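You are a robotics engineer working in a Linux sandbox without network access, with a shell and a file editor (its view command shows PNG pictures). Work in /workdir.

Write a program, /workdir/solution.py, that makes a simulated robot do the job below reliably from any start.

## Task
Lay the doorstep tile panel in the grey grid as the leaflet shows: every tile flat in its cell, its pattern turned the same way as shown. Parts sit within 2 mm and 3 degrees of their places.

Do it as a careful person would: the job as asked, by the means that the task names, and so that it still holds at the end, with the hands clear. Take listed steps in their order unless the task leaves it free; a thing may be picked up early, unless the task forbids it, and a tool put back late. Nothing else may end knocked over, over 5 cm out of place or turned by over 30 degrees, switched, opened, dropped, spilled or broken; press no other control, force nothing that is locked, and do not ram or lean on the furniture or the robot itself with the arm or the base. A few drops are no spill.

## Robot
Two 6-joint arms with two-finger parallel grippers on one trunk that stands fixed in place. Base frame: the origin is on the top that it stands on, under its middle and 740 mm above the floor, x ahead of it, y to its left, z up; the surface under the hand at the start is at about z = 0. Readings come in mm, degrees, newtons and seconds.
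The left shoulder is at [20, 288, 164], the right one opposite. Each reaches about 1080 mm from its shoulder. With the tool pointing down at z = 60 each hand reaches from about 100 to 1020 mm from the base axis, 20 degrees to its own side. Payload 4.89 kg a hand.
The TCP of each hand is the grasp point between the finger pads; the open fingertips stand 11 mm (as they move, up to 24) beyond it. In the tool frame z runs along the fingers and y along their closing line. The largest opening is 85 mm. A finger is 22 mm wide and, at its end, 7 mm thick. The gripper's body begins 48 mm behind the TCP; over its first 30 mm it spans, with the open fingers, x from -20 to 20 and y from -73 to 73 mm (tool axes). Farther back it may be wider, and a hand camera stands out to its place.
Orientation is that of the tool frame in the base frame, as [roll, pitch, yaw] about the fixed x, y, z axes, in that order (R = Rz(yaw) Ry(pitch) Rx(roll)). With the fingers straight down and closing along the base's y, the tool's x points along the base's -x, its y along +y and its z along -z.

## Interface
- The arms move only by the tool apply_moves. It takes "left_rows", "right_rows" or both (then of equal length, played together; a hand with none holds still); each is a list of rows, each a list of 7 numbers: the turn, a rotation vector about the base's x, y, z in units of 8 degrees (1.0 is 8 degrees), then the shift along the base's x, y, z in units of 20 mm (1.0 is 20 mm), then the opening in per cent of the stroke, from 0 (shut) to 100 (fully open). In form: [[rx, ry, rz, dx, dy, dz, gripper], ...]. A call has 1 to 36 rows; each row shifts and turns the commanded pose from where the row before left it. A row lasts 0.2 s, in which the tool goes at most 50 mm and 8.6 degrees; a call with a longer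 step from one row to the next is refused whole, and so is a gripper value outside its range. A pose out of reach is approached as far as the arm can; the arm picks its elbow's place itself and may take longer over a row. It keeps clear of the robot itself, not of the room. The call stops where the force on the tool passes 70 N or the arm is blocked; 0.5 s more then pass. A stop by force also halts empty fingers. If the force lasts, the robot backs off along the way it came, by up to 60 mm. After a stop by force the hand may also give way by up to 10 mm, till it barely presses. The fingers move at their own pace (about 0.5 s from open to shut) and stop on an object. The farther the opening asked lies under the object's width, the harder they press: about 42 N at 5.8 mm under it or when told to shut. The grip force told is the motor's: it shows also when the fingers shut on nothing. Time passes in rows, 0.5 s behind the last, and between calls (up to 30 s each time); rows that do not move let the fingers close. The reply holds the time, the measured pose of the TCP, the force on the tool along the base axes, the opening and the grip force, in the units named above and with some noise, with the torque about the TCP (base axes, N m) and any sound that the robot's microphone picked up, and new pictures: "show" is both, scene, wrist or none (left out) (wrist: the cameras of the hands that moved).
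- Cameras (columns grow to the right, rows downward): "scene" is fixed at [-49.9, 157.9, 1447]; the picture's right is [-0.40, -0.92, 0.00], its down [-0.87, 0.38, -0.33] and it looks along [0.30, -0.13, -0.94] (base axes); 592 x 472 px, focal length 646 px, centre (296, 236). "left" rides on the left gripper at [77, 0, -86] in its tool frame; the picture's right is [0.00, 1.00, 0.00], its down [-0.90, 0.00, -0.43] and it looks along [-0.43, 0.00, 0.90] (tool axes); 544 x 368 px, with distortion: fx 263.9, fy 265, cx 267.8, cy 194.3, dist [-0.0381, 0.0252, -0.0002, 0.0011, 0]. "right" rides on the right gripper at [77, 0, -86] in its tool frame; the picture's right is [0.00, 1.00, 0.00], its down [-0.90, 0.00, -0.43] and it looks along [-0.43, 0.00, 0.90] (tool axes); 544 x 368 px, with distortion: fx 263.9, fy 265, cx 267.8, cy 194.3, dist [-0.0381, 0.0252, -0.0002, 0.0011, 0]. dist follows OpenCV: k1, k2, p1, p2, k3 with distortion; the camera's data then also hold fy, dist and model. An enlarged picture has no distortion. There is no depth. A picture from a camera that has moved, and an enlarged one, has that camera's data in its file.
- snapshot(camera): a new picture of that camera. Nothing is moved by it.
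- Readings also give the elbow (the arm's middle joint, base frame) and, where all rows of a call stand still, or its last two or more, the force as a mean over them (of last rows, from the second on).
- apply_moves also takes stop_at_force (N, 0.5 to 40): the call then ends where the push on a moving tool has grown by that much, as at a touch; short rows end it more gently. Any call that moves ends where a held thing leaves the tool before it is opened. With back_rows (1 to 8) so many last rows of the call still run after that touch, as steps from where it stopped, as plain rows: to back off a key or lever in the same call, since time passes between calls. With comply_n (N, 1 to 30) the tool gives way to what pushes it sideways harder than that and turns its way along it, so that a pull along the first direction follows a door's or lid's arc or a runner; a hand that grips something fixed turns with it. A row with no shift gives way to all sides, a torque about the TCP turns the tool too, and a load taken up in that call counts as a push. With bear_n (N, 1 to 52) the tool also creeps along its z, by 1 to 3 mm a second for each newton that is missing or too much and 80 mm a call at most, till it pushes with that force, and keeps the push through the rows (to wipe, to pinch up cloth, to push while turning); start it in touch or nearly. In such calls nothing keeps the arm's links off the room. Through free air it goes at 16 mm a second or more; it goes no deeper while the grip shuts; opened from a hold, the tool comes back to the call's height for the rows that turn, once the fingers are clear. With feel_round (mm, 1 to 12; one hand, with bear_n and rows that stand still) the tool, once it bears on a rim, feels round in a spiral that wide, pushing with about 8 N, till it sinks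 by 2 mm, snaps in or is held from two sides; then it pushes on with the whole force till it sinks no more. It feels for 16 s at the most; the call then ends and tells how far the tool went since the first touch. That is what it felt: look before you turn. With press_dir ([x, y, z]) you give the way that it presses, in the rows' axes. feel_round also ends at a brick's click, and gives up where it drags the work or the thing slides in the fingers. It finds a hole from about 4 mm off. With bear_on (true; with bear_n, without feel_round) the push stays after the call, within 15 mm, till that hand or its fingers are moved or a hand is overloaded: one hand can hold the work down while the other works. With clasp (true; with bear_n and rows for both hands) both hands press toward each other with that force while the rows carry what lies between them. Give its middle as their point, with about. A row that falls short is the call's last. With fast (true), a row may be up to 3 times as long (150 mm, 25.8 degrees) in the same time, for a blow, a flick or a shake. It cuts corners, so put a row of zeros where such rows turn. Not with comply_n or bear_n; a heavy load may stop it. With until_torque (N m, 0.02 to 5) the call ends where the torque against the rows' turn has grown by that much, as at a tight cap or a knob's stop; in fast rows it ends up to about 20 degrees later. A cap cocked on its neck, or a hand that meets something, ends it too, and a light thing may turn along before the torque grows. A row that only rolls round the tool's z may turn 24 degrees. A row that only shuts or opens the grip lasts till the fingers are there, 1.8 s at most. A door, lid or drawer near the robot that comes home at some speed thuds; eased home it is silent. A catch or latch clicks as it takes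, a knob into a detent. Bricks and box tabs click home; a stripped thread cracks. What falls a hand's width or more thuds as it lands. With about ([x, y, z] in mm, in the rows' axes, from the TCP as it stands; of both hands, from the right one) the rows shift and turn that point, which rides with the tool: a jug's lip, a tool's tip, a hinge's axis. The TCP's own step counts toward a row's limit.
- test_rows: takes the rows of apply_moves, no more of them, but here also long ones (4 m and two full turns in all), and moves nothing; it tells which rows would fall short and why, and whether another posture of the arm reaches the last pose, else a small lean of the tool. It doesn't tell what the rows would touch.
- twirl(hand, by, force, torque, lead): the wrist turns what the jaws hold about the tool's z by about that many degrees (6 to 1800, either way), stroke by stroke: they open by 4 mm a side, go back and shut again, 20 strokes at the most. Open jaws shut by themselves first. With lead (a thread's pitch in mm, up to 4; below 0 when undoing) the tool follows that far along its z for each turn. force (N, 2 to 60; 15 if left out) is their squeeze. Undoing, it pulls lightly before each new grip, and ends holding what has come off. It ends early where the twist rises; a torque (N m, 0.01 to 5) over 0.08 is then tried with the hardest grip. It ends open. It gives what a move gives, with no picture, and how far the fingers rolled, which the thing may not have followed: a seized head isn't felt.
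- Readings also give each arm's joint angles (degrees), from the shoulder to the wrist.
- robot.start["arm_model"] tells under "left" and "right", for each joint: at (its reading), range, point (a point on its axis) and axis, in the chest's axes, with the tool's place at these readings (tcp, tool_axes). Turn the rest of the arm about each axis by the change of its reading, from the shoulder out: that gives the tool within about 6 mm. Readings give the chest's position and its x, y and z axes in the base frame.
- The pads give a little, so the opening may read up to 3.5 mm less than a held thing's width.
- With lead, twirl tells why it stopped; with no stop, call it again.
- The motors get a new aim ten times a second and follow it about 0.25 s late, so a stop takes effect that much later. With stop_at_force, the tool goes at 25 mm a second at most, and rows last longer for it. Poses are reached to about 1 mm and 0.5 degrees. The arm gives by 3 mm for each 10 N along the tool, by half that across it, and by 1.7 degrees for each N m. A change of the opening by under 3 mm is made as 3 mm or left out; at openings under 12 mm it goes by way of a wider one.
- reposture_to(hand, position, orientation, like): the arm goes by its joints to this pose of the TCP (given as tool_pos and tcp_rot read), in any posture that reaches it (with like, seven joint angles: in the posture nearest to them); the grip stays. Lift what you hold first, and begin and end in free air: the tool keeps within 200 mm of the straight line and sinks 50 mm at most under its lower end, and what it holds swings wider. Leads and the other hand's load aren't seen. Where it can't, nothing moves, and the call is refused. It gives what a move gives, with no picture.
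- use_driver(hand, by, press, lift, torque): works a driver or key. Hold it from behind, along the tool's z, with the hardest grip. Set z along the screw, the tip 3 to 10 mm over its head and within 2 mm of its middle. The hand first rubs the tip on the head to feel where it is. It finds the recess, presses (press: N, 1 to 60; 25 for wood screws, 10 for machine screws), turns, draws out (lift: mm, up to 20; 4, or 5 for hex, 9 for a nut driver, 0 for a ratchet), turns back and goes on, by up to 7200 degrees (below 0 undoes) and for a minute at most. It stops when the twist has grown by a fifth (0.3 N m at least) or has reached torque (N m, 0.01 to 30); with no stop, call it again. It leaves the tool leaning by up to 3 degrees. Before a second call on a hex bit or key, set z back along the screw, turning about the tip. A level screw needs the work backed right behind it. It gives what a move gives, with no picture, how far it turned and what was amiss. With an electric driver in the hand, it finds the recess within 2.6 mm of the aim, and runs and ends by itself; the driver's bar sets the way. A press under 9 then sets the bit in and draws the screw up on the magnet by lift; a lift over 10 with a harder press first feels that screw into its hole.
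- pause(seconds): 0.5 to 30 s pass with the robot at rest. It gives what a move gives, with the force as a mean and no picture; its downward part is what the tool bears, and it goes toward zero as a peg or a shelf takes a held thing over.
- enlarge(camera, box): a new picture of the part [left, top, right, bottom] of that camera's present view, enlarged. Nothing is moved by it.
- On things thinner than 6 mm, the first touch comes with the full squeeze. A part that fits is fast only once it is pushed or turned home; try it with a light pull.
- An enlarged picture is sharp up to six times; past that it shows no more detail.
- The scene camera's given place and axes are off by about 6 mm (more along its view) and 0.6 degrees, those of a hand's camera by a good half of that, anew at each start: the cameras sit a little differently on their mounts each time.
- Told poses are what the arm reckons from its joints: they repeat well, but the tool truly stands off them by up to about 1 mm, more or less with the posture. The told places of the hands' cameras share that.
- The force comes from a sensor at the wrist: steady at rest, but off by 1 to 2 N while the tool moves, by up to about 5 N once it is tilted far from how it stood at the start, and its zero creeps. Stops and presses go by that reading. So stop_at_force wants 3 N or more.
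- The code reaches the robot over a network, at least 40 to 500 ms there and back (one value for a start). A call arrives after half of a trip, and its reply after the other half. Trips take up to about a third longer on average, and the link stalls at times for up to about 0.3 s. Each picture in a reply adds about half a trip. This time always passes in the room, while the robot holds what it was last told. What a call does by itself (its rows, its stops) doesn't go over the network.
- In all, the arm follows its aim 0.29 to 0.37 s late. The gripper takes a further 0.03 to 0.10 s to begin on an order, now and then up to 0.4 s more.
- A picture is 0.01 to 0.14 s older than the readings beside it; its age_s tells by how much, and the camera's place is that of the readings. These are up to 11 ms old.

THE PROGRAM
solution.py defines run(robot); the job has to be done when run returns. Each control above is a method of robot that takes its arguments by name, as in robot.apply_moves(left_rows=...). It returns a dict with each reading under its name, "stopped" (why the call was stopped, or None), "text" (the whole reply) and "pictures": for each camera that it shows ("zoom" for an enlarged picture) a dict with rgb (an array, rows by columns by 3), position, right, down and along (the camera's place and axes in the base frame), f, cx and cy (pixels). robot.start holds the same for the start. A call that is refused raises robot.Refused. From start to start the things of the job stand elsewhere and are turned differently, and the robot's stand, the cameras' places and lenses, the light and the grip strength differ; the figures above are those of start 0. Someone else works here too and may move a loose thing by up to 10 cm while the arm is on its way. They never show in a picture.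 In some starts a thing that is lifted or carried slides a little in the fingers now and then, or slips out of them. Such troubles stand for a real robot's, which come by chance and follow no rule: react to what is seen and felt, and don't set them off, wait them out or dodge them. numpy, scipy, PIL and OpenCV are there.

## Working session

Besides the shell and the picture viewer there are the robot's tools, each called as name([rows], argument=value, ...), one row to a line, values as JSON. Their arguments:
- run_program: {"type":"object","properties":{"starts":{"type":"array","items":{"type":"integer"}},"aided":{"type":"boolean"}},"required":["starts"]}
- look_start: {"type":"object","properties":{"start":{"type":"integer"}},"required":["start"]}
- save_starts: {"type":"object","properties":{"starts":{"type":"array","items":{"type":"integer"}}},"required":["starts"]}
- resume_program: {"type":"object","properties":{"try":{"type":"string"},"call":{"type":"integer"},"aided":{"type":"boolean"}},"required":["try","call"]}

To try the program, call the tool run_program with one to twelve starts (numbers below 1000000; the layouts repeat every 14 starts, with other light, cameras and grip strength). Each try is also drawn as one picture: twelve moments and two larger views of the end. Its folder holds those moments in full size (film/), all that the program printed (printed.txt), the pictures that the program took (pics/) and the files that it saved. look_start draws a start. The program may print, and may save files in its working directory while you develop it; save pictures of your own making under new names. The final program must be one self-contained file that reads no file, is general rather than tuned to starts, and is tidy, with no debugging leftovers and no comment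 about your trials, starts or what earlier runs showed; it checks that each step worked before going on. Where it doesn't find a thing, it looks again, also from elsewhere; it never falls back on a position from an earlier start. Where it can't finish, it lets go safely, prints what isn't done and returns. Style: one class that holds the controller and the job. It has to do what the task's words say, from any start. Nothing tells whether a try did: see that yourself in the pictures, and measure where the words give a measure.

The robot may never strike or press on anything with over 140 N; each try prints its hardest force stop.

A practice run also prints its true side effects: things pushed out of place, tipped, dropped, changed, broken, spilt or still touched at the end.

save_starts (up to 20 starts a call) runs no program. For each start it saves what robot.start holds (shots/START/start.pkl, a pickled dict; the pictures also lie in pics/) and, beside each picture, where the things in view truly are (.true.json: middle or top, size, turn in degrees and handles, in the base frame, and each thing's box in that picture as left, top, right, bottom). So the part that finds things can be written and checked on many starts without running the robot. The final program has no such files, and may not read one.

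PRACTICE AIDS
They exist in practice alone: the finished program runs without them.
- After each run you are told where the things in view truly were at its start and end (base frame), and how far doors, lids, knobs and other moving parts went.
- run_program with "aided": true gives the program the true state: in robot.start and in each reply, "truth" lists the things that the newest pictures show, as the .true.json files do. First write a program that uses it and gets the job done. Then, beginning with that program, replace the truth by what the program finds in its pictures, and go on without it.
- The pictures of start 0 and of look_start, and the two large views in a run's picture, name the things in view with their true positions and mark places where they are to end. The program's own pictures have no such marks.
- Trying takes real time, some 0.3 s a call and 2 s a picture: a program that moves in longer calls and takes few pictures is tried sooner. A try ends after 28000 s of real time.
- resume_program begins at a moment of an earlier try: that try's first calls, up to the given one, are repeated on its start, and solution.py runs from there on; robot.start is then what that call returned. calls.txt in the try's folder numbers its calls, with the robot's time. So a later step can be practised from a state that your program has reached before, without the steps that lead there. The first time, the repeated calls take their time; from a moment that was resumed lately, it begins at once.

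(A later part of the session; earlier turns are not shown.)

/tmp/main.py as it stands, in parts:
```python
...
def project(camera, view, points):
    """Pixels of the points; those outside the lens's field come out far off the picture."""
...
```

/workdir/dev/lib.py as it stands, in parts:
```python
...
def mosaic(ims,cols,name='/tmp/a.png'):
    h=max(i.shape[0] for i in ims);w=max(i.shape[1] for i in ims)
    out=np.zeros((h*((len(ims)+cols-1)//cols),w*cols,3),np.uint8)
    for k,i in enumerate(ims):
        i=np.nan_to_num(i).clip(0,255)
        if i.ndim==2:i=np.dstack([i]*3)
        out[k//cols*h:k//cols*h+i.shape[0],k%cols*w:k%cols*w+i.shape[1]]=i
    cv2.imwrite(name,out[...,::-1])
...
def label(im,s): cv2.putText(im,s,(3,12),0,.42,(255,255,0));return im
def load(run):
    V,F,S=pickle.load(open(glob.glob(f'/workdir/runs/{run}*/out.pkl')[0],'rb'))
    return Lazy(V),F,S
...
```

```bash
cd /workdir/dev; cat b_vision.py; cat tail.py; cat x8.py; cat ed.py; cat s.py; cat v.sh
```

```text
# -------------------------------------------------------------------- cameras
def camera_pose(picture):
    camera = np.eye(4)
    axes = np.array([picture["right"], picture["down"], picture["along"]]).T
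    camera[:3, :3] = Rotation.from_matrix(axes).as_matrix()
    camera[:3, 3] = picture["position"]
    return camera


def camera_view(picture):
    return SimpleNamespace(
        image=np.asarray(picture["rgb"], np.float32), told=camera_pose(picture),
        focal=np.array([picture["f"], picture.get("fy") or picture["f"]]),
        centre=np.array([picture["cx"], picture["cy"]]) - 0.5,
        dist=np.zeros(5) if picture.get("dist") is None else np.array(picture["dist"]))


def project(camera, view, points):
    """Pixels of the points; those outside the lens's field come out far off the picture."""
    local = (points - camera[:3, 3]) @ camera[:3, :3]
    x, y = np.moveaxis(local[..., :2] / np.maximum(local[..., 2:], 1), -1, 0).clip(-3, 3)
    k1, k2, p1, p2, k3 = view.dist
    r2 = np.minimum(x * x + y * y, 2)
    radial = 1 + r2 * (k1 + r2 * (k2 + r2 * k3))
    bent = [x * radial + 2 * p1 * x * y + p2 * (r2 + 2 * x * x),
            y * radial + 2 * p2 * x * y + p1 * (r2 + 2 * y * y)]
    return np.stack(bent, -1) * view.focal + view.centre


def sample(view, image, points, outside=0.0):
    """The values of an image of this view at a 2-d array of points."""
    pixels = project(view.camera, view, points).astype(np.float32)
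    return cv2.remap(image, pixels, None, cv2.INTER_LINEAR, borderValue=(outside,) * 4)


def level_points(area, height, pixel):
    """A lattice of points, with rows along x, over a rectangle at that height."""
    x, y = np.meshgrid(*(np.arange(low, high, pixel) for low, high in np.transpose(area)))
    return np.dstack([x, y, np.full(x.shape, height)])


def ramp(values, low, high):
    return np.clip((values - low) / (high - low), 0, 1)


def tints(image):
    """Red over green, green over blue and brightness, all as logarithms."""
    red, green, blue = cv2.split(np.log(cv2.GaussianBlur(image, (0, 0), 0.7) + 4))
    return cv2.merge([red - green, green - blue, (red + green + blue) / 3])


def colour_evidence(image, wood):
    """How much each pixel looks like each glaze, judged against the table's wood."""
    tint = tints(image)
    bare = np.linalg.norm(tint[..., :2] - wood[:2], axis=-1) < 0.06
    if bare.mean() > 0.05:
        wood = np.median(tint[bare], 0)
    warm, yellow, light = cv2.split((tint - wood - GREY_AGAINST_WOOD).astype(np.float32))
    red = ramp(warm, 0.19, 0.30)
    green = ramp(-warm, 0.05, 0.13) * ramp(yellow, -0.08, 0.0)
    blue = ramp(-warm - yellow, 0.12, 0.28) * ramp(-yellow, 0.0, 0.1)
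    plain = (1 - red) * (1 - green) * (1 - blue)
    neutral = ramp(np.hypot(warm, yellow), 0.18, 0.09) * plain
    grey = ramp(np.hypot(warm + 0.03, yellow + 0.04), 0.2, 0.12)
    return {"red": red, "green": green, "blue": blue, "grey": grey, "floor": grey,
            "cream": ramp(light, 0.15, 0.35) * ramp(yellow, 0.0, 0.08) * plain,
            "black": neutral * ramp(light, 0.42, 0.27), "dark": ramp(light, 0.0, -0.3),
            "ground": ramp(np.hypot(warm - 0.12, yellow - 0.22), 0.24, 0.15),
            "white": ramp(light, 0.18, 0.36) * ramp(np.hypot(warm, yellow), 0.22, 0.14)}


@functools.cache
def template(kind, pixel):
    """Weights, one layer per colour and a last one for the rim around the shape."""
    shape = SHAPES[kind]
    size = int((shape.radius + RIM) / pixel) + 1
    points = np.mgrid[-3 * size - 1:3 * size + 2, -3 * size - 1:3 * size + 2].T * pixel / 3
    paint, outside = paint_at(shape.layers, points), -signed_depth(shape.faces, points)
    layers = [paint == colour for colour in shape.colours] + [(outside > RIM / 3) & (outside < RIM)]
    shares = [0.6 / len(shape.colours)] * len(shape.colours) + [0.4]
    fine = np.dstack([9 * share * layer / layer.sum() for share, layer in zip(shares, layers)])
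    return cv2.resize(fine.astype(np.float32), (2 * size + 1,) * 2, interpolation=cv2.INTER_AREA)


def best_matches(kind, maps, pixel):
    """Where a shape fits maps of colour evidence: (score, row, column, yaw) for each peak."""
    shape, weights = SHAPES[kind], template(kind, pixel)
    own = [maps[colour] for colour in shape.colours]
    evidence = cv2.merge(own + [maps["ground"] * (1 - own[0])])
    step = np.clip(np.degrees(2 * pixel / shape.radius), 2, 12)
    yaws = np.linspace(0, shape.period, int(shape.period / step), endpoint=False)
    size = len(weights) // 2
    turned = [cv2.warpAffine(weights, cv2.getRotationMatrix2D((size, size), -yaw, 1), weights.shape[:2])
              for yaw in yaws]
    any_way = np.mean(turned, 0)
    likely = np.ones(own[0].shape, bool)
    for layer, colour in enumerate(own):
        expected = (any_way[..., layer] * weights[..., layer]).sum() / weights[..., layer].max()
        likely &= cv2.filter2D(colour, -1, any_way[..., layer], borderType=cv2.BORDER_CONSTANT) > 0.45 * expected
    evidence = np.pad(evidence, ((size, size), (size, size), (0, 0)))
    matches = []
    for left, top, width, height, _ in cv2.connectedComponentsWithStats(likely.astype(np.uint8))[2][1:]:
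        window = evidence[top:top + height + 2 * size, left:left + width + 2 * size]
        scores = np.array([cv2.matchTemplate(window, weight, cv2.TM_CCORR) for weight in turned])
        best = scores.max(0)
        peaks = (best > 0.7) & (best == cv2.dilate(best, np.ones((int(size * 1.4),) * 2)))
        matches += [(best[row, column], top + row, left + column, yaws[scores[:, row, column].argmax()])
                    for row, column in np.argwhere(peaks)]
    return matches


def outline_matches(kind, image, seen, pixel):
    """Like best_matches, but for a plain tile's edges alone, whatever its colour."""
    shape = SHAPES[kind]
    size = int(shape.radius / pixel) + 2
    light = cv2.GaussianBlur(np.log(image + 8), (0, 0), 0.7)
    slopes = np.stack([cv2.Sobel(light, -1, dx, 1 - dx) / (8 * pixel) for dx in (1, 0)], -1)
    slopes *= cv2.erode(seen.astype(np.uint8), np.ones((5, 5)))[..., None, None]

    @functools.cache
    def steps(facing):
        if facing is None:
            step = np.where(seen, np.linalg.norm(slopes, axis=(2, 3)), 1)
        else:
            across, along = np.moveaxis(np.linalg.norm(slopes @ pose(yaw=facing)[:2, :2], axis=2), -1, 0)
            step = cv2.dilate((across - 1.5 * along).clip(0), np.ones((3, 3)))
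        return np.pad(step / (step + 0.05), size)

    def mean_step(points, facing=None):
        offsets = np.rint(points[:, :2] / pixel).astype(int) + size
        return sum(steps(facing)[y:y + len(seen), x:x + len(seen[0])] for x, y in offsets) / len(points)

    middle = shape.corners.mean(0)
    inner = np.r_[0.3 * (shape.points[::3] - middle), 0.65 * (shape.points[::2] - middle)] + middle
    facings = np.degrees(np.arctan2(shape.normals[:, 1], shape.normals[:, 0])).round()
    yaws, scores = np.arange(0, shape.period, 7.5), []
    for yaw in yaws:
        rim = place(pose(yaw=yaw), shape.points)
        sides = [mean_step(rim[facings == facing], (facing + yaw) % 180) for facing in set(facings)]
        scores.append((np.min(sides, 0) + np.mean(sides, 0)) / 2 - mean_step(place(pose(yaw=yaw), inner)))
    best, turn = np.max(scores, 0), yaws[np.argmax(scores, 0)]
    peaks = (best > 0.3) & (best == cv2.dilate(best, np.ones((int(size * 0.7),) * 2)))
    return [(best[row, column], row, column, turn[row, column]) for row, column in np.argwhere(peaks)]


def edge_strength(image):
    light = cv2.GaussianBlur(np.log(image + 8), (0, 0), 0.6)
    slope = np.linalg.norm(np.dstack([cv2.Sobel(light, -1, dx, 1 - dx) / 8 for dx in (1, 0)]), axis=-1)
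    return slope / (slope + 0.05)


def standing_scores(kind, edges_at, pixel):
    """For each way to stand on edge: (height of the foot, yaw, how well the upper edges fit at each spot).

    edges_at(height) is a map of how strong an edge runs through each spot at that height.
    """
    def mean_edge(points):
        cells = np.rint(points / pixel).astype(int)
        return np.mean([np.roll(edges_at(z * pixel), (-y, -x), (0, 1)) for x, y, z in cells], 0)

    shape = SHAPES[kind]
    rim = shape.points[signed_depth(shape.faces, shape.points) < 0.1]
    for x, y, _, offset in shape.faces[:2 if kind == "triangle" else 1]:
        upright = place(pose(z=offset, roll=90) @ pose(yaw=-90 - np.degrees(np.arctan2(y, x))), rim)
        upper = upright[upright[:, 2] > 10]
        upper = upper[::len(upper) // 24 + 1]
        for foot, yaw in itertools.product((0, CELL_FLOOR, RIB_TOP), np.arange(0, 360, 250 / shape.radius)):
            front, middle, back = (mean_edge(place(pose(z=foot, yaw=yaw), upper + (0, way * THICKNESS / 2, 0)))
                                   for way in (-1, 0, 1))
            yield foot, yaw, np.minimum(front, back) / 2 + (front + back) / 4 - middle


def visible(view, points):
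    """Which points lie in the picture with nothing in front of them."""
    eye = view.camera[:3, 3]
    pixels = project(view.camera, view, points)
    seen = ((pixels > 2) & (pixels < np.array(view.image.shape[1::-1]) - 3)).all(-1)
    hidden = behind_balls(eye, points[seen], view.blockers)
    for frame, faces in view.solids + [(tile.pose, SHAPES[tile.kind].faces) for tile in view.tiles]:
        hidden |= behind_solid(eye, points[seen], frame, faces)
    seen[seen] = ~hidden
    return seen


def find_edges(view, shape, frame, reach, feet):
    """Looks across each edge mark of a shape at that pose for the step in colour.

    With feet, the lower edges of the walls that face the camera are looked for too.
    """
    eye = place(np.linalg.inv(frame), view.camera[:3, 3])
    normals, leaves = shape.normals, shape.leaves
    outline = signed_depth(shape.faces, shape.points) < 0.1
    marks = shape.points - shape.bevel * normals * outline[:, None]
    if feet:
        wall = outline & (((eye - marks) * normals).sum(1) > 0.2 * eye[2])
        marks = np.r_[marks, shape.points[wall] - (0, 0, shape.faces[-1, 3])]
        normals, leaves = np.r_[normals, normals[wall]], np.r_[leaves, [""] * wall.sum()]
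    seen = visible(view, place(frame, marks[:, None] + normals[:, None] * [[-1.5], [1.5]])).all(1)
    marks, normals, leaves = marks[seen], normals[seen], leaves[seen]
    if not seen.any():
        return None
    tangents = np.cross(normals, (0, 0, 1))
    grain = np.linalg.norm(eye - marks, axis=1).mean() / view.focal[0]
    step, reach = max(grain, GLINT) / 3, max(reach, 1.5 * grain)
    count = int(reach / step) + 9
    across = np.arange(-count, count + 1) * step
    lines = marks[:, None] + across[:, None] * normals[:, None]
    profile = np.mean([sample(view, view.image, place(frame, lines + along * tangents[:, None]))
                       for along in np.linspace(-0.4, 0.4, 5) * shape.spacing], 0)
    slope = 3 * np.linalg.norm(gaussian_filter1d(profile, 2, axis=1, order=1), axis=-1)

    # Of several steps, the right one is that which leaves the colour found farther in. Gloss varies
    # over a tile, so the colour of the whole and that of the neighbourhood both count.
    inner = sample(view, view.image, place(frame, marks - shape.spacing * 0.7 * normals)[None])[0]
    leaving = np.ones_like(slope)
    for colour in set(leaves) - {""}:
        group = leaves == colour
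        nearby = np.linalg.norm(marks[group, None] - marks[group], axis=-1).argsort(1)[:, :7]
        expected = np.stack([np.median(inner[group], 0) + 0 * inner[group], np.median(inner[group][nearby], 1)])
        unlike = np.linalg.norm(np.roll(profile[group], 7, 1) - expected[:, :, None], axis=-1)
        unlike /= 8 + 0.12 * np.linalg.norm(expected, axis=-1, keepdims=True)
        leaving[group] = 1 / (1 + unlike.min(0) ** 2)
    peaks = (slope >= np.roll(slope, 1, 1)) & (slope > np.roll(slope, -1, 1)) & (abs(across) <= reach)
    merit = peaks * slope / (slope + 10) * leaving * np.exp(-0.5 * (across / reach) ** 2)
    index = merit[:, 1:-1].argmax(1) + 1
    before, at, after = (slope[np.arange(len(marks)), index + shift] for shift in (-1, 0, 1))
    offset = across[index] + step * 0.5 * (before - after) / np.minimum(before + after - 2 * at, -1e-6)
    found = (merit.max(1) > 0.03) & (at > 2.5)
    points = marks + np.where(found, offset, 0)[:, None] * normals
    pixels = project(view.camera, view, place(frame, points))
    along = project(view.camera, view, place(frame, points + tangents)) - pixels
    return SimpleNamespace(
        view=view, marks=marks, pixels=pixels, found=found, grain=grain,
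        weight=found * at / (at + 5) * np.where(leaves == "", 0.5, 1),
        across=along[:, ::-1] * (1, -1) / np.linalg.norm(along, axis=1)[:, None] * grain)


def fit_shape(views, shape, start, spread, reaches, feet=False, mount_spread=(), hints=None):
    """The pose near start at which a shape's edges fit the pictures best.

    The spreads say how far each coordinate may be off. With mount_spread the views' camera
    is corrected as well, and hints say where each view shows the shape before that.
    The support is the share of the top's edges in view that fit.
    """
    spreads = np.r_[spread, mount_spread]
    values = np.zeros(len(spreads))
    cameras = {id(view): view.camera for view in views}

    def misses(values):
        frame, mount = start @ pose(*values[:6]), pose(*values[6:])
        return np.concatenate([
            ((project(cameras[id(edge.view)] @ mount, edge.view, place(frame, edge.marks))
              - edge.pixels) * edge.across).sum(1) for edge in edges])

    def costs(values):
        miss = misses(values)
        return np.r_[weights * miss / np.hypot(1, miss / outlying) / 0.15, values / spreads]

    for reach in reaches:
        frames = hints or [start @ pose(*values[:6])] * len(views)
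        edges = [find_edges(view, shape, frame, reach, feet) for view, frame in zip(views, frames)]
        edges = [edge for edge in edges if edge]
        if not edges:
            return SimpleNamespace(pose=start, mount=np.eye(4), support=0.0, shown=0.0)
        weights = np.concatenate([edge.weight for edge in edges])
        outlying, hints = 20 if hints else max(reach / 2.5, 0.7), None
        values = least_squares(costs, values, x_scale=spreads.clip(max=1), max_nfev=12).x
        for view in views:
            view.camera = cameras[id(view)] @ pose(*values[6:])
    tolerance = np.concatenate([edge.found * (0.3 + 0.5 * max(edge.grain, GLINT)) for edge in edges])
    top = np.concatenate([edge.marks[:, 2] >= 0 for edge in edges])
    return SimpleNamespace(
        pose=start @ pose(*values[:6]), mount=pose(*values[6:]),
        support=(abs(misses(values)) < tolerance)[top].sum() / max(top.sum(), 1),
        shown=max((edge.marks[:, 2] >= 0).sum() for edge in edges) / len(shape.points))


# ======================= development tail =======================
import pickle as _pk, time as _tm, traceback as _tb
np.set_printoptions(precision=2,suppress=True,linewidth=200)
_LOG=open('log.txt','w');_FITS=[];_T=[None];_depth=[0];_N=[0]
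def _say(*a):
    print('%4d %6.1f'%(_N[0],_T[0].reading['time_s']),' '*_depth[0],*a,file=_LOG,flush=True)
def _fmt(x):
    if isinstance(x,np.ndarray) and x.shape==(4,4):
        return str(coordinates(x@FINGERS_DOWN if x[2,2]<0 else x))
    if isinstance(x,SimpleNamespace):
        if hasattr(x,'image'): return 'view'
        return '{'+' '.join(f'{k}={_fmt(v)}' for k,v in vars(x).items() if k not in('balls','mount'))+'}'
    if isinstance(x,(float,np.floating)): return '%.2f'%x
    if isinstance(x,np.ndarray) and x.size>8: return str(x[-1])
    if isinstance(x,(list,tuple)): return '['+', '.join(_fmt(v) for v in x[:4])+']'
    if callable(x): return ''
    return str(x)
def _wrap(name):
    f=getattr(TileLayer,name,None)
    if f is None: return
    def g(self,*a,**k):
        _say(name,*[_fmt(x) for x in a]);_depth[0]+=1;t=_tm.time()
        try: r=f(self,*a,**k)
        finally: _depth[0]-=1
        h=[x for x in a if isinstance(x,str) and x in SIDE] or [x.hand for x in a if hasattr(x,'hand')]
        _say('=',name,_fmt(r),*([_fmt(self.tool(h[0])),'w',self.width(h[0]),self.reading[h[0]+'_force']] if h else []),'(%.0fs)'%(_tm.time()-t))
        return r
    setattr(TileLayer,name,g)
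for _n in 'prepare calibrate find_leaflet find_grid feel_frame survey lay pick examine touch_down settle measure_held insert bed_in press_home mend rub stage drag remeasure let_go put_down check_panel sight_grid find_standing recover_standing take_standing push_over'.split(): _wrap(_n)
_route=TileLayer.route
def _route2(self,hand,goal):
    r=_route(self,hand,goal)
    if r is not None:
        u=[self.underside(hand,p) for p in [self.tool(hand),*r]]
        if self.held[hand] is not None or min(u)<30:_say('ROUTE',self.held[hand] and self.held[hand].kind,len(r),'from %.0f min %.0f max %.0f to %.0f'%(u[0],min(u),max(u),u[-1]))
    return r
TileLayer.route=_route2
_go=TileLayer.go
def _go2(self,hand,goal):
    r=_go(self,hand,goal)
    if not r:_say('GO FAILED',hand,_fmt(goal),_fmt(self.tool(hand)),self.reading['stopped'],self.clearance(hand,goal,self.opening[hand]))
    return r
TileLayer.go=_go2
_fit=fit_shape
def fit_shape(views,shape,start,spread,*a,**k):
    r=_fit(views,shape,start,spread,*a,**k);kind=([n for n in SHAPES if SHAPES[n] is shape]+['grid'])[0]
    _say('fit',kind,'#%d'%len(_FITS),'sup %.2f shown %.2f'%(r.support,r.shown),_fmt(r.pose),'d',coordinates(np.linalg.inv(start)@r.pose))
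    _FITS.append(([v.n for v in views],kind,start,r.pose,r.support,[v.camera for v in views]));return r
_VIEWS=[];_look=TileLayer.look
def _look2(self,hand,box=None):
    v=_look(self,hand,box);v.n=len(_VIEWS);_VIEWS.append(SimpleNamespace(**{**vars(v),'image':cv2.imencode('.png',v.image.astype(np.uint8))[1],'tiles':v.tiles,'truth':self.robot.last.get('truth')}));_say('look v%d'%v.n);return v
TileLayer.look=_look2
class _W:
    def __init__(s,r): s.r=r;s.start=r.start;s.Refused=r.Refused;s.last={}
    def __getattr__(s,n):
        def g(**k):
            r=getattr(s.r,n)(**k);_N[0]+=1;s.last=r
            if n=='test_rows' and 'fall short' in r['text']:_say('TEST',r['text'][:200])
            if n=='apply_moves' and r['stopped'] and ('stop_at_force' not in k or 'changed by as much' not in r['stopped']):_say('STOP',r['stopped'][:200])
            return r
        return g
def run(robot):
    t=TileLayer(_W(robot));_T[0]=t
    try: _main(t)
    except Exception: _say(_tb.format_exc());raise
    finally:
        _pk.dump((_VIEWS,_FITS,{k:v for k,v in vars(t).items() if k!='robot'}),open('out.pkl','wb'))
def _main(t):
    t.run();_say('TRUTH',[(x['name'][:7],x['centre'],x['yaw']) for x in t.robot.last.get('truth') or []])
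_rng=np.random.default_rng(int(_tm.time()*1000)%100000+__import__('os').getpid())
_ins=TileLayer.insert;_left={'triangle':2,'sawtooth':1}
def _ins2(t,hand,cell):
    held=t.held[hand];kind=held.kind
    if _left.get(kind,0)>0 and _rng.random()<.7:
        for k in range(16):
            side=_rng.integers(4);half=(93.4,121.2)[side%2]
            if kind=='triangle':
                yaw,o=[(30,6),(330,6),(210,2),(90,9.5),(60,10)][_rng.integers(5)]
                along=_rng.choice([-1,1])*_rng.uniform(35,75)
            else: yaw,o,along=180,_rng.uniform(3,6),_rng.uniform(-15,15)
            rel=t.grid[hand]@pose(yaw=90*side)@pose(along,half+o,carry_height(kind)+12-11,yaw)
            pts=place(rel,SHAPES[kind].points);pts=pts[t.off_grid(pts)>0]
            if any(depth_in(x,pts).max()>-25 for x in t.loose):continue
            tool=rel@np.linalg.inv(held.in_hand)
            if not t.holding(hand):break
            if t.safe(hand,tool,60)[0] and t.go(hand,tool):
                _left[kind]-=1
                t.set_opening(hand,SHAPES[kind].width+6);t.set_opening(hand,SHAPES[kind].width-10)
                t.slide(hand,raised(t.tool(hand),40))
                T=[x for x in t.robot.snapshot(camera=hand).get('truth') or [] if kind in x['name'] and np.hypot(*(rel[:2,3]-x['centre'][:2]))<60]
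                _say('RESULT drop',kind,[(x['tilt'],x['centre']) for x in T])
                return False
    return _ins(t,hand,cell)
TileLayer.insert=_ins2
def _main(t):
    t.run();h=min(t.grid,key=t.parked);t.peer(h,t.site[:3,3],270,130)
    _say('RESULT end',[(x['name'][:5],x['tilt'],x['centre'][2]) for x in t.robot.snapshot(camera=h).get('truth') if x['name']!='leaflet'])
def sub(f,a,b,n=1):
    s=open(f).read(); assert s.count(a)>=1,(f,a); open(f,'w').write(s.replace(a,b,n))
def between(f,a,b,new):
    s=open(f).read(); i=s.index(a); j=s.index(b,i); open(f,'w').write(s[:i]+new+s[j:])
h,b,c,d,e='a_head.py','b_vision.py','c_robot.py','d_see.py','e_job.py'
import sys,re,glob
for run in sys.argv[1:]:
    L=open(glob.glob(f'/workdir/runs/{run}*/log.txt')[0]).read().splitlines();out=[];cur=None
    for l in L:
        w=l.split()
        if len(w)<3 or not w[0].isdigit():continue
        if w[2]=='lay': cur=[w[3][:3],int(w[0]),'']
        if w[2] in("rub","pick","stage"): lastrub=w[2]=="rub"
        if cur:
            if w[2]=='STRESS': cur[2]+='D'
            if w[2]=='STOP': cur[2]+='!' if 'left the tool' in l else 'S'
            if w[2]=='pick': cur[2]+='p'
            if w[2]=='press_home': cur[2]+='r'
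            if w[2:4]==['=','touch_down'] and cur[2][-1:]=='r' and w[4]!='None' and float(w[4])>19 and lastrub: cur[2]+='^'
            if w[2]=='stage': cur[2]+='s'
            if w[2]=='survey': cur[2]+='v'
            if w[2]=='remeasure': cur[2]+='R'
            if w[2]=='drag': cur[2]+='g'
            if w[2]=='TEST': cur[2]+='T'
            if w[2:5]==['=','bed_in','False']: cur[2]+='B'
            if w[2:5]==['=','pick','None']: cur[2]+='0'
            if w[2:5]==['=','insert','False']: cur[2]+='I'
            if w[2:4]==['=','lay']: out.append(f"{cur[0]}@{cur[1]}:"+re.sub(r'(.)\1{3,}',lambda m:m.group(1)+str(len(m.group(0))),cur[2])[:60]+('' if w[4]=='True' else ' FAIL'));cur=None
        elif w[2]=='check_panel': out.append(f'check@{w[0]}')
        elif w[2]=='mend': out.append('m')
        elif w[2:5]==['=','bed_in','False']: out.append('B')
    print(run,' '.join(o for o in out if not re.fullmatch(r'...@\d+:(pr|pspr)',o)))
# usage: v.sh run from to [grep -v pattern]
awk -v a=$2 -v b=$3 '$1>=a && $1<=b' /workdir/runs/$1*/log.txt | grep -vE "${4:-look v| fit |touch_down (left|right)|settle (left|right)|let_go|sight_grid|measure_held (left|right)}" | sed -E 's/ +/ /g; s/\[ /[/g; s/ \]/]/g; s/\. /.0 /g; s/\([0-9]+s\)//; s/(\.[0-9])[0-9]/\1/g; s/\.0\b//g; s/(kind|pose)=//g; s/ w [0-9.]+ \[[^]]*\]//' | cut -c1-${W:-170}
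```

```bash
cd /workdir/dev; ls ../runs | tail -8; for r in 032_start34 032_start37 032_start41 032_start45; do echo $r; grep -nE "RESULT|STOP|= examine \{|= recover|= find_standing|= take_standing|= pick|= lay" ../runs/$r/log.txt | sed -E 's/ +/ /g' | cut -c1-150 | grep -vE "= examine \{kind=(red|green|fan|flower)" | wc -l; done; cat lib.py
```

```text
031_start35
031_start38
031_start40
031_start51
032_start34
032_start37
032_start41
032_start45
032_start34
154
032_start37
132
032_start41
95
032_start45
92
import pickle,numpy as np,cv2,sys,glob,time,json,importlib.util
np.set_printoptions(precision=2,suppress=True,linewidth=170)
src=''.join(open(f'/workdir/dev/{n}').read() for n in sorted(__import__('os').listdir('/workdir/dev')) if n[1]=='_' and n.endswith('.py'))
exec(compile(src,'main','exec'))
open('/tmp/main.py','w').write(src)
def survey(s):
    V,T,st=pickle.load(open(glob.glob(f'/workdir/runs/008_start{s}/out.pkl')[0],'rb'))
    for v in V: v.image=v.image.astype(np.float32)
    things={}
    for tr in T+[st['truth']]:
        for x in (tr['things'] if isinstance(tr,dict) else tr or []): things[x['name'],tuple(x['centre'])]=x
    class R: start=st
    t=TileLayer(R);T=list(things.values())
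    L=[x for x in T if x['name']=='leaflet'][0]
    t.leaflet=pose(*L['centre'][:2],0,L['yaw']+90)@pose(-90,0,0,0,-60)
    for v in V:
        o=OTHER[v.hand];c=coordinates(t.parking(o));t.reading[o+'_tool_pos']=c[:3];t.reading[o+'_tcp_rot']=c[:2:-1]
        t.furnish(v,v.hand,v.tool)
    return t,V,T
def mosaic(ims,cols,name='/tmp/a.png'):
    h=max(i.shape[0] for i in ims);w=max(i.shape[1] for i in ims)
    out=np.zeros((h*((len(ims)+cols-1)//cols),w*cols,3),np.uint8)
    for k,i in enumerate(ims):
        i=np.nan_to_num(i).clip(0,255)
        if i.ndim==2:i=np.dstack([i]*3)
        out[k//cols*h:k//cols*h+i.shape[0],k%cols*w:k%cols*w+i.shape[1]]=i
    cv2.imwrite(name,out[...,::-1])
NAMES={'flower tile':'flower','black triangle tile':'triangle','red oblong tile':'red oblong','green oblong tile':'green oblong','blue fan tile':'fan','sawtooth border tile':'sawtooth'}
def true_pose(x):
    k=NAMES[x['name']];F=pose(*x['centre'][:2],x['centre'][2]+6,x['yaw'])
    if k=='triangle':F=F@pose(9,9,0,-45)
    if k=='sawtooth':F=F@pose(yaw=-90)
    return k,F
def draw(v,kind,F,size=300,feet=True,reach=1):
    sh=SHAPES[kind];c=project(v.camera,v,F[:3,3]);r=np.abs(project(v.camera,v,place(F,np.r_[sh.corners,sh.corners-(0,0,12)]))-c).max()*1.15
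    k=size/2/r;M=np.array([[k,0,size/2-k*c[0]],[0,k,size/2-k*c[1]]])
    im=cv2.warpAffine(v.image,M,(size,size),flags=cv2.INTER_CUBIC).clip(0,255).astype(np.uint8)
    e=find_edges(v,sh,F,reach,feet)
    if e:
        for p,q,f in zip(project(v.camera,v,place(F,e.marks)),e.pixels,e.found):
            p=tuple((16*(M@[*p,1])).astype(int).tolist());q=tuple((16*(M@[*q,1])).astype(int).tolist())
            cv2.circle(im,p,20,(0,255,0) if f else (255,0,0),-1,cv2.LINE_AA,4)
            if f: cv2.line(im,p,q,(255,0,255),1,cv2.LINE_AA,4)
    return im
def label(im,s): cv2.putText(im,s,(3,12),0,.42,(255,255,0));return im
def load(run):
    V,F,S=pickle.load(open(glob.glob(f'/workdir/runs/{run}*/out.pkl')[0],'rb'))
    return Lazy(V),F,S
class Lazy:
    def __init__(s,V): s.V=V
    def __len__(s): return len(s.V)
    def __getitem__(s,i):
        v=s.V[i]
        return SimpleNamespace(**{**vars(v),'image':cv2.imdecode(v.image,1).astype(np.float32)})
def history(run,name,a=0,b=1e9,tol=1.5):
    V,F,S=load(run);known=[]
    calls={int(l.split('look v')[1]):int(l.split()[0]) for l in open(glob.glob(f'/workdir/runs/{run}*/log.txt')[0]) if 'look v' in l}
    for i in range(len(V)):
        for x in V.V[i].truth or []:
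            if name in x['name'] and not any(np.abs(np.subtract(x['centre'],k)).max()<=tol for k in known):
                known.append(x['centre'])
                if a<=calls[i]<=b: print(f"@{calls[i]} v{i} {[int(c) for c in x['centre']]} {int(x['yaw'])}",end='; ')
    print()
```

```bash
cd /workdir/dev; grep -nE "RESULT|STOP|= examine \{|= recover|= find_standing|= take_standing|= pick|= lay| drag | remeasure " ../runs/032_start41/log.txt | sed -E 's/ +/ /g; s/\[ /[/g; s/(\.[0-9])[0-9]/\1/g; s/(kind|pose)=//g' | cut -d: -f2- | cut -c1-110 | grep -vE "= examine \{(red|green|fan|flower)" | awk '$1>100' | head -90
```

```text
 107 147.3 = examine {triangle [297.5 -160.2 12. 155.2 0. 0. ]} [298.7 -161. 87.3 -25. -0.1 0.1] w 40.0 [0.6, 
 112 157.1 = pick {hand=right way=[right, 180, 0] tool=[297.5 -160.2 22.3 -24.7 0. 0. ] room=47.7 direct=True 
 118 167.2 RESULT drop triangle [(90, [434.0, 32.0, 18.0])]
 255 349.5 = examine {triangle [286.2 121.4 21.9 45.1 -5.7 -7.6]} [150. 141.5 185.2 89.7 20.2 0. ] w 85.0 [0.6
 262 356.2 = pick None [233.6 163.8 101.2 45.3 -5.6 -7.6] w 40.3 [0.2, 0.0, -1.0] (5s)
 348 472.3 = examine {triangle [121.1 14.9 12. -74.5 0. 0. ]} [370.5 -328.6 350.4 60.1 20.1 0.1] w 34.1 [0.3, 
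 381 527.2 = examine {triangle [123.5 15.6 12. -74.9 0. 0. ]} [-8.2 -244.1 326.1 30.2 -9.7 -0.2] w 34.1 [1.1, 
 394 545.0 = examine {triangle [286.0 61.8 25.3 134.9 5.1 -1.1]} [148.9 140.2 184.8 89.9 20. 0.2] w 40.3 [0.6,
 401 553.9 = pick None [322.6 108.5 105.4 -45.1 -5.4 1.1] w 40.3 [-0.1, -0.3, -0.2] (6s)
 536 764.7 = examine {triangle [348.5 117.4 18.9 -45.0 -0.9 1.3]} [243.3 137.3 186.5 60. 5.3 0.2] w 40.3 [0.8,
 547 774.4 = pick None [305.5 75.6 100.5 134.9 0.6 -1.3] w 40.3 [0.1, 0.2, -0.2] (5s)
 662 949.2 = examine {triangle [291.6 119.5 20.0 45.2 4.3 6.6]} [417.3 89.7 179.9 -60. 19.7 0.2] w 40.3 [-0.2,
 673 958.4 = pick None [341.6 75.9 99.6 -134.9 -4.1 -6.4] w 40.3 [0.3, 0.7, 0.0] (5s)
 677 961.2 = examine {triangle [39.4 133.3 12. 155.1 0. 0. ]} [267.4 77.8 134.8 -120.1 19.8 -0.3] w 40.3 [0.3,
 777 1135.3 = examine {triangle [125.2 13.9 12. -74.7 0. 0. ]} [323.1 87.1 181. -30.1 4.8 0.1] w 34.1 [0.4, 0.
 782 1141.1 = examine {triangle [346.1 62.7 20.2 -134.3 0.7 -1.6]} [366. 161.3 185.8 -30.1 4.8 0.1] w 34.1 [0.
 789 1147.4 = pick None [304.8 101. 100.6 45.5 -0.8 1.6] w 40.0 [0.6, 0.1, 0.2] (4s)
 958 1398.5 = find_standing [[431.7 39.5 12. 111.4 0. 0. ], [465.3 -35.6 18. -171.3 0. 0. ]] [346.5 -24.8 193.
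 963 1411.2 = take_standing True [431.6 40. 62.2 111.5 0.2 0.2] w 12.1 [0.5, 0.2, -1.1] (8s)
 975 1434.5 = recover_standing True (41s)
 981 1443.2 = examine {triangle [414.6 -145.8 12. -22.0 0. 0. ]} [453.7 -183.7 134.4 -59.7 20. 0.1] w 40.0 [0.
 985 1447.4 = examine {triangle [413.8 -145.3 12. -21.9 0. 0. ]} [415. -145.7 87.7 -22.4 0.2 -0.1] w 40.0 [0.0
 992 1461.3 = pick {hand=right way=[right, 0, 0] tool=[413.8 -145.3 22.3 -21.9 0. 0. ] room=69.0 direct=True e
1016 1499.1 = lay True (1155s)
1022 1510.7 = examine {triangle [40.5 134.3 12. 155.3 0. 0. ]} [40.1 133.2 87.5 -24.8 -0.2 -0.1] w 40.0 [0.1, 
1027 1520.6 = pick {hand=left way=[left, 180, 0] tool=[40.5 134.3 22.3 -24.6 0. 0. ] room=19.3 direct=True eff
1033 1529.3 RESULT drop triangle [(30, [435.0, 61.0, 6.0])]
1042 1540.0 = examine {triangle [427.3 60.2 17.5 98.3 -0.2 27.1]} [504.3 45. 138.9 -60. 19.9 0.3] w 34.1 [0.0,
1046 1542.7 = examine {triangle [427.2 60.1 17.2 98.5 0.4 25.3]} [438.1 6.8 144.3 -59.9 19.9 0.3] w 34.1 [0.9,
1053 1549.4 = examine {triangle [427.9 60.0 16.5 98.5 0.6 29.4]} [405.8 57.2 90.4 -81.6 -0.3 -25.2] w 40.0 [1.
1053 1549.4 = pick None [405.8 57.2 90.4 -81.6 -0.3 -25.2] w 40.0 [1.4, -0.7, -0.3] (5s)
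1053 1549.4 drag {triangle [427.9 60.0 16.5 98.5 0.6 29.4]} [-31.2 -31.2 7. 135. 0. 0. ]
1053 1549.4 remeasure {triangle [427.9 60.0 16.5 98.5 0.6 29.4]}
1059 1558.1 = examine {triangle [427.4 61.2 20.8 98.3 -5.1 17. ]} [486.9 61.7 95.8 -60.1 5.1 -0.4] w 40.0 [0.2
1059 1558.1 = remeasure None (6s)
1059 1558.1 = drag None (10s)
1066 1567.0 = examine {triangle [427.5 59.9 16.6 98.2 -1.0 28.1]} [393.7 47.3 97.5 98.2 -5.2 17.3] w 40.0 [1.1
1066 1567.0 = pick None [393.7 47.3 97.5 98.2 -5.2 17.3] w 40.0 [1.1, -0.4, -0.2] (6s)
1066 1567.0 drag {triangle [427.5 59.9 16.6 98.2 -1.0 28.1]} [-31.2 -31.2 7. 135. 0. 0. ]
1066 1567.0 remeasure {triangle [427.5 59.9 16.6 98.2 -1.0 28.1]}
1072 1577.4 = examine {triangle [426.9 60.0 17.2 98.5 0.2 28.9]} [456.2 117.5 95.1 0.3 5. -0.2] w 40.0 [0.1, -
1072 1577.4 = remeasure None (7s)
1072 1577.4 = drag None (10s)
1076 1581.2 = examine {triangle [209.4 239.6 12. 104.2 0. 0. ]} [212.1 224.6 87.4 -76. 15.1 0.2] w 40.0 [0.7, 
1081 1591.0 = pick {hand=left way=[left, 180, 15] tool=[209.1 240.9 24.4 -75.7 15. 0. ] room=24.6 direct=False
1090 1602.7 = examine {triangle [371.3 260.5 12. 104.4 0. 0. ]} [370.7 260.4 86.4 -75.8 -0.2 -0.1] w 40.0 [0.4
1095 1612.6 = pick {hand=left way=[left, 180, 0] tool=[371.3 260.5 22.3 -75.5 0. 0. ] room=46.5 direct=True ef
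1116 1645.1 = lay True (128s)
1116 1645.1 drag {triangle [426.9 60.0 17.2 98.5 0.2 28.9]} [31.2 -31.2 7. -135. 0. 0. ]
1116 1645.1 remeasure {triangle [426.9 60.0 17.2 98.5 0.2 28.9]}
1122 1653.2 = examine {triangle [427.1 60.1 17.9 98.3 0.5 27.5]} [474.3 116.3 86.4 0.3 20. 0.3] w 34.1 [0.4, -
1122 1653.2 = remeasure None (6s)
1122 1653.2 = drag None (9s)
1129 1660.6 = examine {triangle [428.1 60.1 16.9 98.6 0.9 31.6]} [411.4 43. 90.3 -88.7 12.5 -28.4] w 40.0 [1.6
1129 1660.6 = pick None [411.4 43. 90.3 -88.7 12.5 -28.4] w 40.0 [1.6, -0.2, 0.0] (6s)
1129 1660.6 drag {triangle [428.1 60.1 16.9 98.6 0.9 31.6]} [31.2 -31.2 7. -135. 0. 0. ]
1129 1660.6 remeasure {triangle [428.1 60.1 16.9 98.6 0.9 31.6]}
1135 1671.4 = examine {triangle [427.4 60.0 17.4 98.4 -0.1 28.9]} [381. 11.1 86.2 -179.9 20.3 0.1] w 40.0 [-0.
1135 1671.4 = remeasure None (8s)
1135 1671.4 = drag None (11s)
1135 1671.4 drag {triangle [427.4 60.0 17.4 98.4 -0.1 28.9]} [31.2 -31.2 7. -135. 0. 0. ]
1135 1671.4 remeasure {triangle [427.4 60.0 17.4 98.4 -0.1 28.9]}
1141 1679.6 = examine {triangle [427.5 59.9 17.1 98.7 1.5 25.8]} [432.1 -4.6 96.9 -149.9 4.9 -0.1] w 40.0 [0.1
1141 1679.6 = remeasure None (5s)
1141 1679.6 = drag None (8s)
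1149 1691.8 = examine {triangle [427.6 59.9 16.9 98.5 0.0 27.7]} [403.6 74.3 90.9 105.1 14.9 26.8] w 40.0 [1.3
1149 1691.8 = pick None [403.6 74.3 90.9 105.1 14.9 26.8] w 40.0 [1.3, -1.6, -0.1] (7s)
1149 1691.8 drag {triangle [427.6 59.9 16.9 98.5 0.0 27.7]} [31.2 -31.2 7. -135. 0. 0. ]
1149 1691.8 remeasure {triangle [427.6 59.9 16.9 98.5 0.0 27.7]}
1155 1700.8 = examine {triangle [427.3 59.7 16.7 98.4 -0.1 28.3]} [369.8 60.2 96.1 120.1 5.5 0.2] w 40.0 [0.4,
1155 1700.8 = remeasure None (6s)
1155 1700.8 = drag None (9s)
1155 1700.8 drag {triangle [125.2 13.9 12. -74.7 0. 0. ]} [31.2 -31.2 7. -135. 0. 0. ]
1161 1711.4 = examine {triangle [125.6 15.2 12. -74.8 0. 0. ]} [134.6 9. 100.5 -15. 15. -0.1] w 30.1 [0.0, 0.0
1169 1726.1 = examine {triangle [148.1 21.9 12. -75.0 0. 0. ]} [152.6 16.7 99.1 -15. 15. 0.1] w 30.1 [-0.4, 1.
1169 1726.1 = drag None (18s)
1173 1729.6 = examine {triangle [147.8 22.4 12. -74.3 0. 0. ]} [151.7 7.1 86.4 -75.3 15. -0. ] w 40.0 [0.6, 0.
1178 1739.6 = pick {hand=right way=[right, 0, 15] tool=[147.4 23.6 24.4 -74.3 15. 0. ] room=1.5 direct=False e
1187 1750.2 = examine {triangle [189.1 19.7 12. -74.8 0. 0. ]} [189.7 20. 87.5 -74.2 0.1 0.1] w 40.0 [0.0, 0.4
1194 1764.4 = pick {hand=right way=[right, 0, 0] tool=[189.1 19.7 22.3 -74.8 0. 0. ] room=39.8 direct=True eff
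1214 1793.3 = lay True (119s)
1214 1793.3 drag {triangle [427.3 59.7 16.7 98.4 -0.1 28.3]} [31.2 31.2 7. -45. 0. 0. ]
1214 1793.3 remeasure {triangle [427.3 59.7 16.7 98.4 -0.1 28.3]}
1222 1809.3 = examine {triangle [427.8 59.9 18.4 98.4 -0.4 28.0]} [479.8 12. 85.8 -90.1 20. -0.3] w 40.0 [0.5,
1222 1809.3 = remeasure None (10s)
1222 1809.3 = drag None (14s)
1229 1814.2 = examine {triangle [428.0 60.2 16.8 98.5 0.3 31.0]} [412.2 41.2 89.7 -88.5 13.6 -28.4] w 40.0 [1.
1229 1814.2 = pick None [412.2 41.2 89.7 -88.5 13.6 -28.4] w 40.0 [1.1, 0.5, -0.2] (4s)
1229 1814.2 drag {triangle [428.0 60.2 16.8 98.5 0.3 31.0]} [31.2 31.2 7. -45. 0. 0. ]
1229 1814.2 remeasure {triangle [428.0 60.2 16.8 98.5 0.3 31.0]}
```

```bash
cd /workdir/dev; grep -nE "STOP|= examine \{kind=triangle pose=\[ *6[0-9][0-9]|FAILED" ../runs/032_start41/log.txt | sed -E 's/ +/ /g; s/\[ /[/g; s/(\.[0-9])[0-9]/\1/g; s/(kind|pose)=//g' | cut -c1-220 | grep -vE "FAILED.*None" | head -20; n=$(grep -nE "= examine \{kind=triangle pose=\[ *6[0-9][0-9]" ../runs/032_start41/log.txt | head -1 | cut -d: -f1); sed -n "$((n-22)),$((n))p" ../runs/032_start41/log.txt | sed -E 's/ +/ /g' | cut -c1-150
```

```text
5421:1349 2003.1 = examine {triangle [611.8 -568.1 12. -55.1 0. 0. ]} [508.9 -382.9 352.4 -89.8 5.2 0.1] w 34.1 [-0.1, -0.3, 0.6] (4s)
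5483:1357 2008.0 STOP stopped in row 5 (right hand): the arm was blocked (hand on something outside); the commanded pose is now the measured one
5484:1357 2012.6 GO FAILED right [635.9 -611.1 134.2 -60. 20. 0. ] [620.7 -591.4 129.1 -59.2 17.5 -0.1] stopped in row 5 (right hand): the arm was blocked (hand on something outside); the commanded pose is now the measur
6078:1427 2110.7 = examine {triangle [612.1 -567.4 12. -55.2 0. 0. ]} [510.2 -383.3 353.1 -90.1 5.3 -0.1] w 40.0 [-0.4, 0.7, 0.8] (4s)
6910:1565 2313.5 STOP stopped in row 18 (right hand): the force on the tool passed its limit at 86 N (the readings are from after the stop); the commanded pose is now the measured one
6911:1565 2320.1 GO FAILED right [676.9 -701.0 90.3 -51.3 0. 0. ] [663.5 -685.4 114.3 -29.2 -10.3 -1. ] stopped in row 18 (right hand): the force on the tool passed its limit at 86 N (the readings are from after the stop
6943:1588 2357.8 STOP stopped in row 20 (right hand): the arm was blocked (hand on something outside); the commanded pose is now the measured one
6944:1588 2363.3 GO FAILED right [636.2 -610.4 134.2 -60. 20. 0. ] [620. -579.3 133.8 -59.5 19.8 0.1] stopped in row 20 (right hand): the arm was blocked (hand on something outside); the commanded pose is now the measure
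9992:2113 3155.2 STOP stopped in row 7 (right hand): the arm was blocked (hand on something outside); the commanded pose is now the measured one
9993:2113 3158.3 GO FAILED right [622.1 -631.0 193.7 135. -20. 0. ] [595.2 -637.2 194.8 124.9 -19.9 -0.2] stopped in row 7 (right hand): the arm was blocked (hand on something outside); the commanded pose is now the meas
1346 1997.9 fit triangle #3956 sup 0.36 shown 1.00 [ 615.36 -579.42 12.81 171.78 -14.09 -16.47] d [ -0.3 -2.34 0.81 -1.12 -14.09 -16.47]
1346 1997.9 fit triangle #3957 sup 0.38 shown 1.00 [ 614.88 -578.85 12.98 171.46 -14.66 -24.77] d [ 2.56 -4.81 0.98 2.46 -14.66 -24.77]
1349 2003.1 look v483
1349 2003.1 fit triangle #3958 sup 0.00 shown 0.00 [ 613. -569.69 9.36 -55.09 12.3 -9.41] d [ 0. 0. 0. 0. 0. -0.]
1349 2003.1 fit triangle #3959 sup 0.00 shown 0.00 [ 616.84 -572.36 12. -52.11 0. 0. ] d [0. 0. 0. 0. 0. 0.]
1349 2003.1 fit triangle #3960 sup 0.00 shown 0.00 [ 619. -575. 12. -56. 0. 0.] d [ 0. -0. 0. 0. 0. 0.]
1349 2003.1 fit triangle #3961 sup 0.00 shown 0.00 [ 613.97 -572.06 9.36 -55.09 12.3 -9.41] d [ 0. 0. -0. 0. 0. -0.]
1349 2003.1 fit triangle #3962 sup 0.00 shown 0.00 [ 617.81 -574.73 12. -52.11 0. 0. ] d [0. 0. 0. 0. 0. 0.]
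1349 2003.1 fit triangle #3963 sup 0.00 shown 0.00 [ 619.97 -577.37 12. -56. 0. 0. ] d [ 0. -0. 0. 0. 0. 0.]
1349 2003.1 fit triangle #3964 sup 0.00 shown 0.00 [ 605.51 -571.61 11.18 80.63 -2.16 15.29] d [ 0. 0. 0. -0. 0. -0.]
1349 2003.1 fit triangle #3965 sup 0.00 shown 0.00 [ 609.18 -574.47 12. 82.89 0. 0. ] d [ 0. 0. 0. -0. 0. 0.]
1349 2003.1 fit triangle #3966 sup 0.00 shown 0.00 [ 611.21 -576.58 12. 79. 0. 0. ] d [ 0. -0. 0. -0. 0. 0.]
1349 2003.1 fit triangle #3967 sup 0.00 shown 0.00 [ 606.48 -573.98 11.18 80.63 -2.16 15.29] d [ 0. -0. 0. -0. 0. -0.]
1349 2003.1 fit triangle #3968 sup 0.00 shown 0.00 [ 610.15 -576.84 12. 82.89 0. 0. ] d [-0. 0. 0. -0. 0. 0.]
1349 2003.1 fit triangle #3969 sup 0.00 shown 0.00 [ 612.18 -578.96 12. 79. 0. 0. ] d [ 0. -0. 0. -0. 0. 0.]
1349 2003.1 fit triangle #3970 sup 0.00 shown 0.00 [ 608.91 -576.48 9.89 171.22 -15.28 -2.24] d [ 0. -0. 0. 0. 0. -0.]
1349 2003.1 fit triangle #3971 sup 0.00 shown 0.00 [ 612.92 -579.27 12. 172.89 0. 0. ] d [0. 0. 0. 0. 0. 0.]
1349 2003.1 fit triangle #3972 sup 0.00 shown 0.00 [ 614.61 -581.63 12. 169. 0. 0. ] d [ 0. 0. 0. -0. 0. 0.]
1349 2003.1 fit triangle #3973 sup 0.00 shown 0.00 [ 609.87 -578.85 9.89 171.22 -15.28 -2.24] d [ 0. -0. 0. 0. 0. -0.]
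1349 2003.1 fit triangle #3974 sup 0.00 shown 0.00 [ 613.88 -581.64 12. 172.89 0. 0. ] d [0. 0. 0. 0. 0. 0.]
1349 2003.1 fit triangle #3975 sup 0.00 shown 0.00 [ 615.58 -584. 12. 169. 0. 0. ] d [ 0. -0. 0. -0. 0. 0.]
1349 2003.1 fit triangle #3976 sup 0.76 shown 1.00 [ 612.85 -569.47 9.73 -55.1 12.38 -9.4 ] d [-0.34 -0.05 0.3 0. 0.08 0.01]
1349 2003.1 = examine {kind=triangle pose=[ 611.82 -568.1 12. -55.1 0. 0. ]} [ 508.9 -382.9 352.4 -89.8 5.2 0.1] w 34.1 [-0.1, -0.3, 0.6] (4s)
```

```bash
cd /workdir; python3 - <<'E'
import json,glob,numpy as np
P=[]
names=set()
for s in range(14):
    for f in glob.glob(f'shots/{s}/pics/*.true.json'):
        d=json.load(open(f))
        T=d['things'] if isinstance(d,dict) else d
        for x in T:
            names.add(x['name'])
            if 'tile' in x['name']: P.append(x['centre'][:2])
P=np.array(P);print(names,len(P),P.min(0),P.max(0))
E
```

```text
{'red oblong tile', 'leaflet', 'black triangle tile', 'blue fan tile', 'flower tile', 'green oblong tile', 'sawtooth border tile'} 576 [ -15. -569.] [581. 563.]
```

```bash
cd /workdir/dev; python3 - <<'E'
exec(open('lib.py').read())
V,F,S=load('032_start41')
ims=[]
for i in (480,481,482,483):
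    v=V[i];im=v.image.astype(np.uint8).copy()
    p=project(v.camera,v,np.array([612,-568,12.]));cv2.circle(im,tuple(int(a) for a in p),25,(255,0,255),1)
    ims.append(label(cv2.resize(im,(544,368)),f'v{i}'))
mosaic(ims,2)
E
```

```text
(no output)
```

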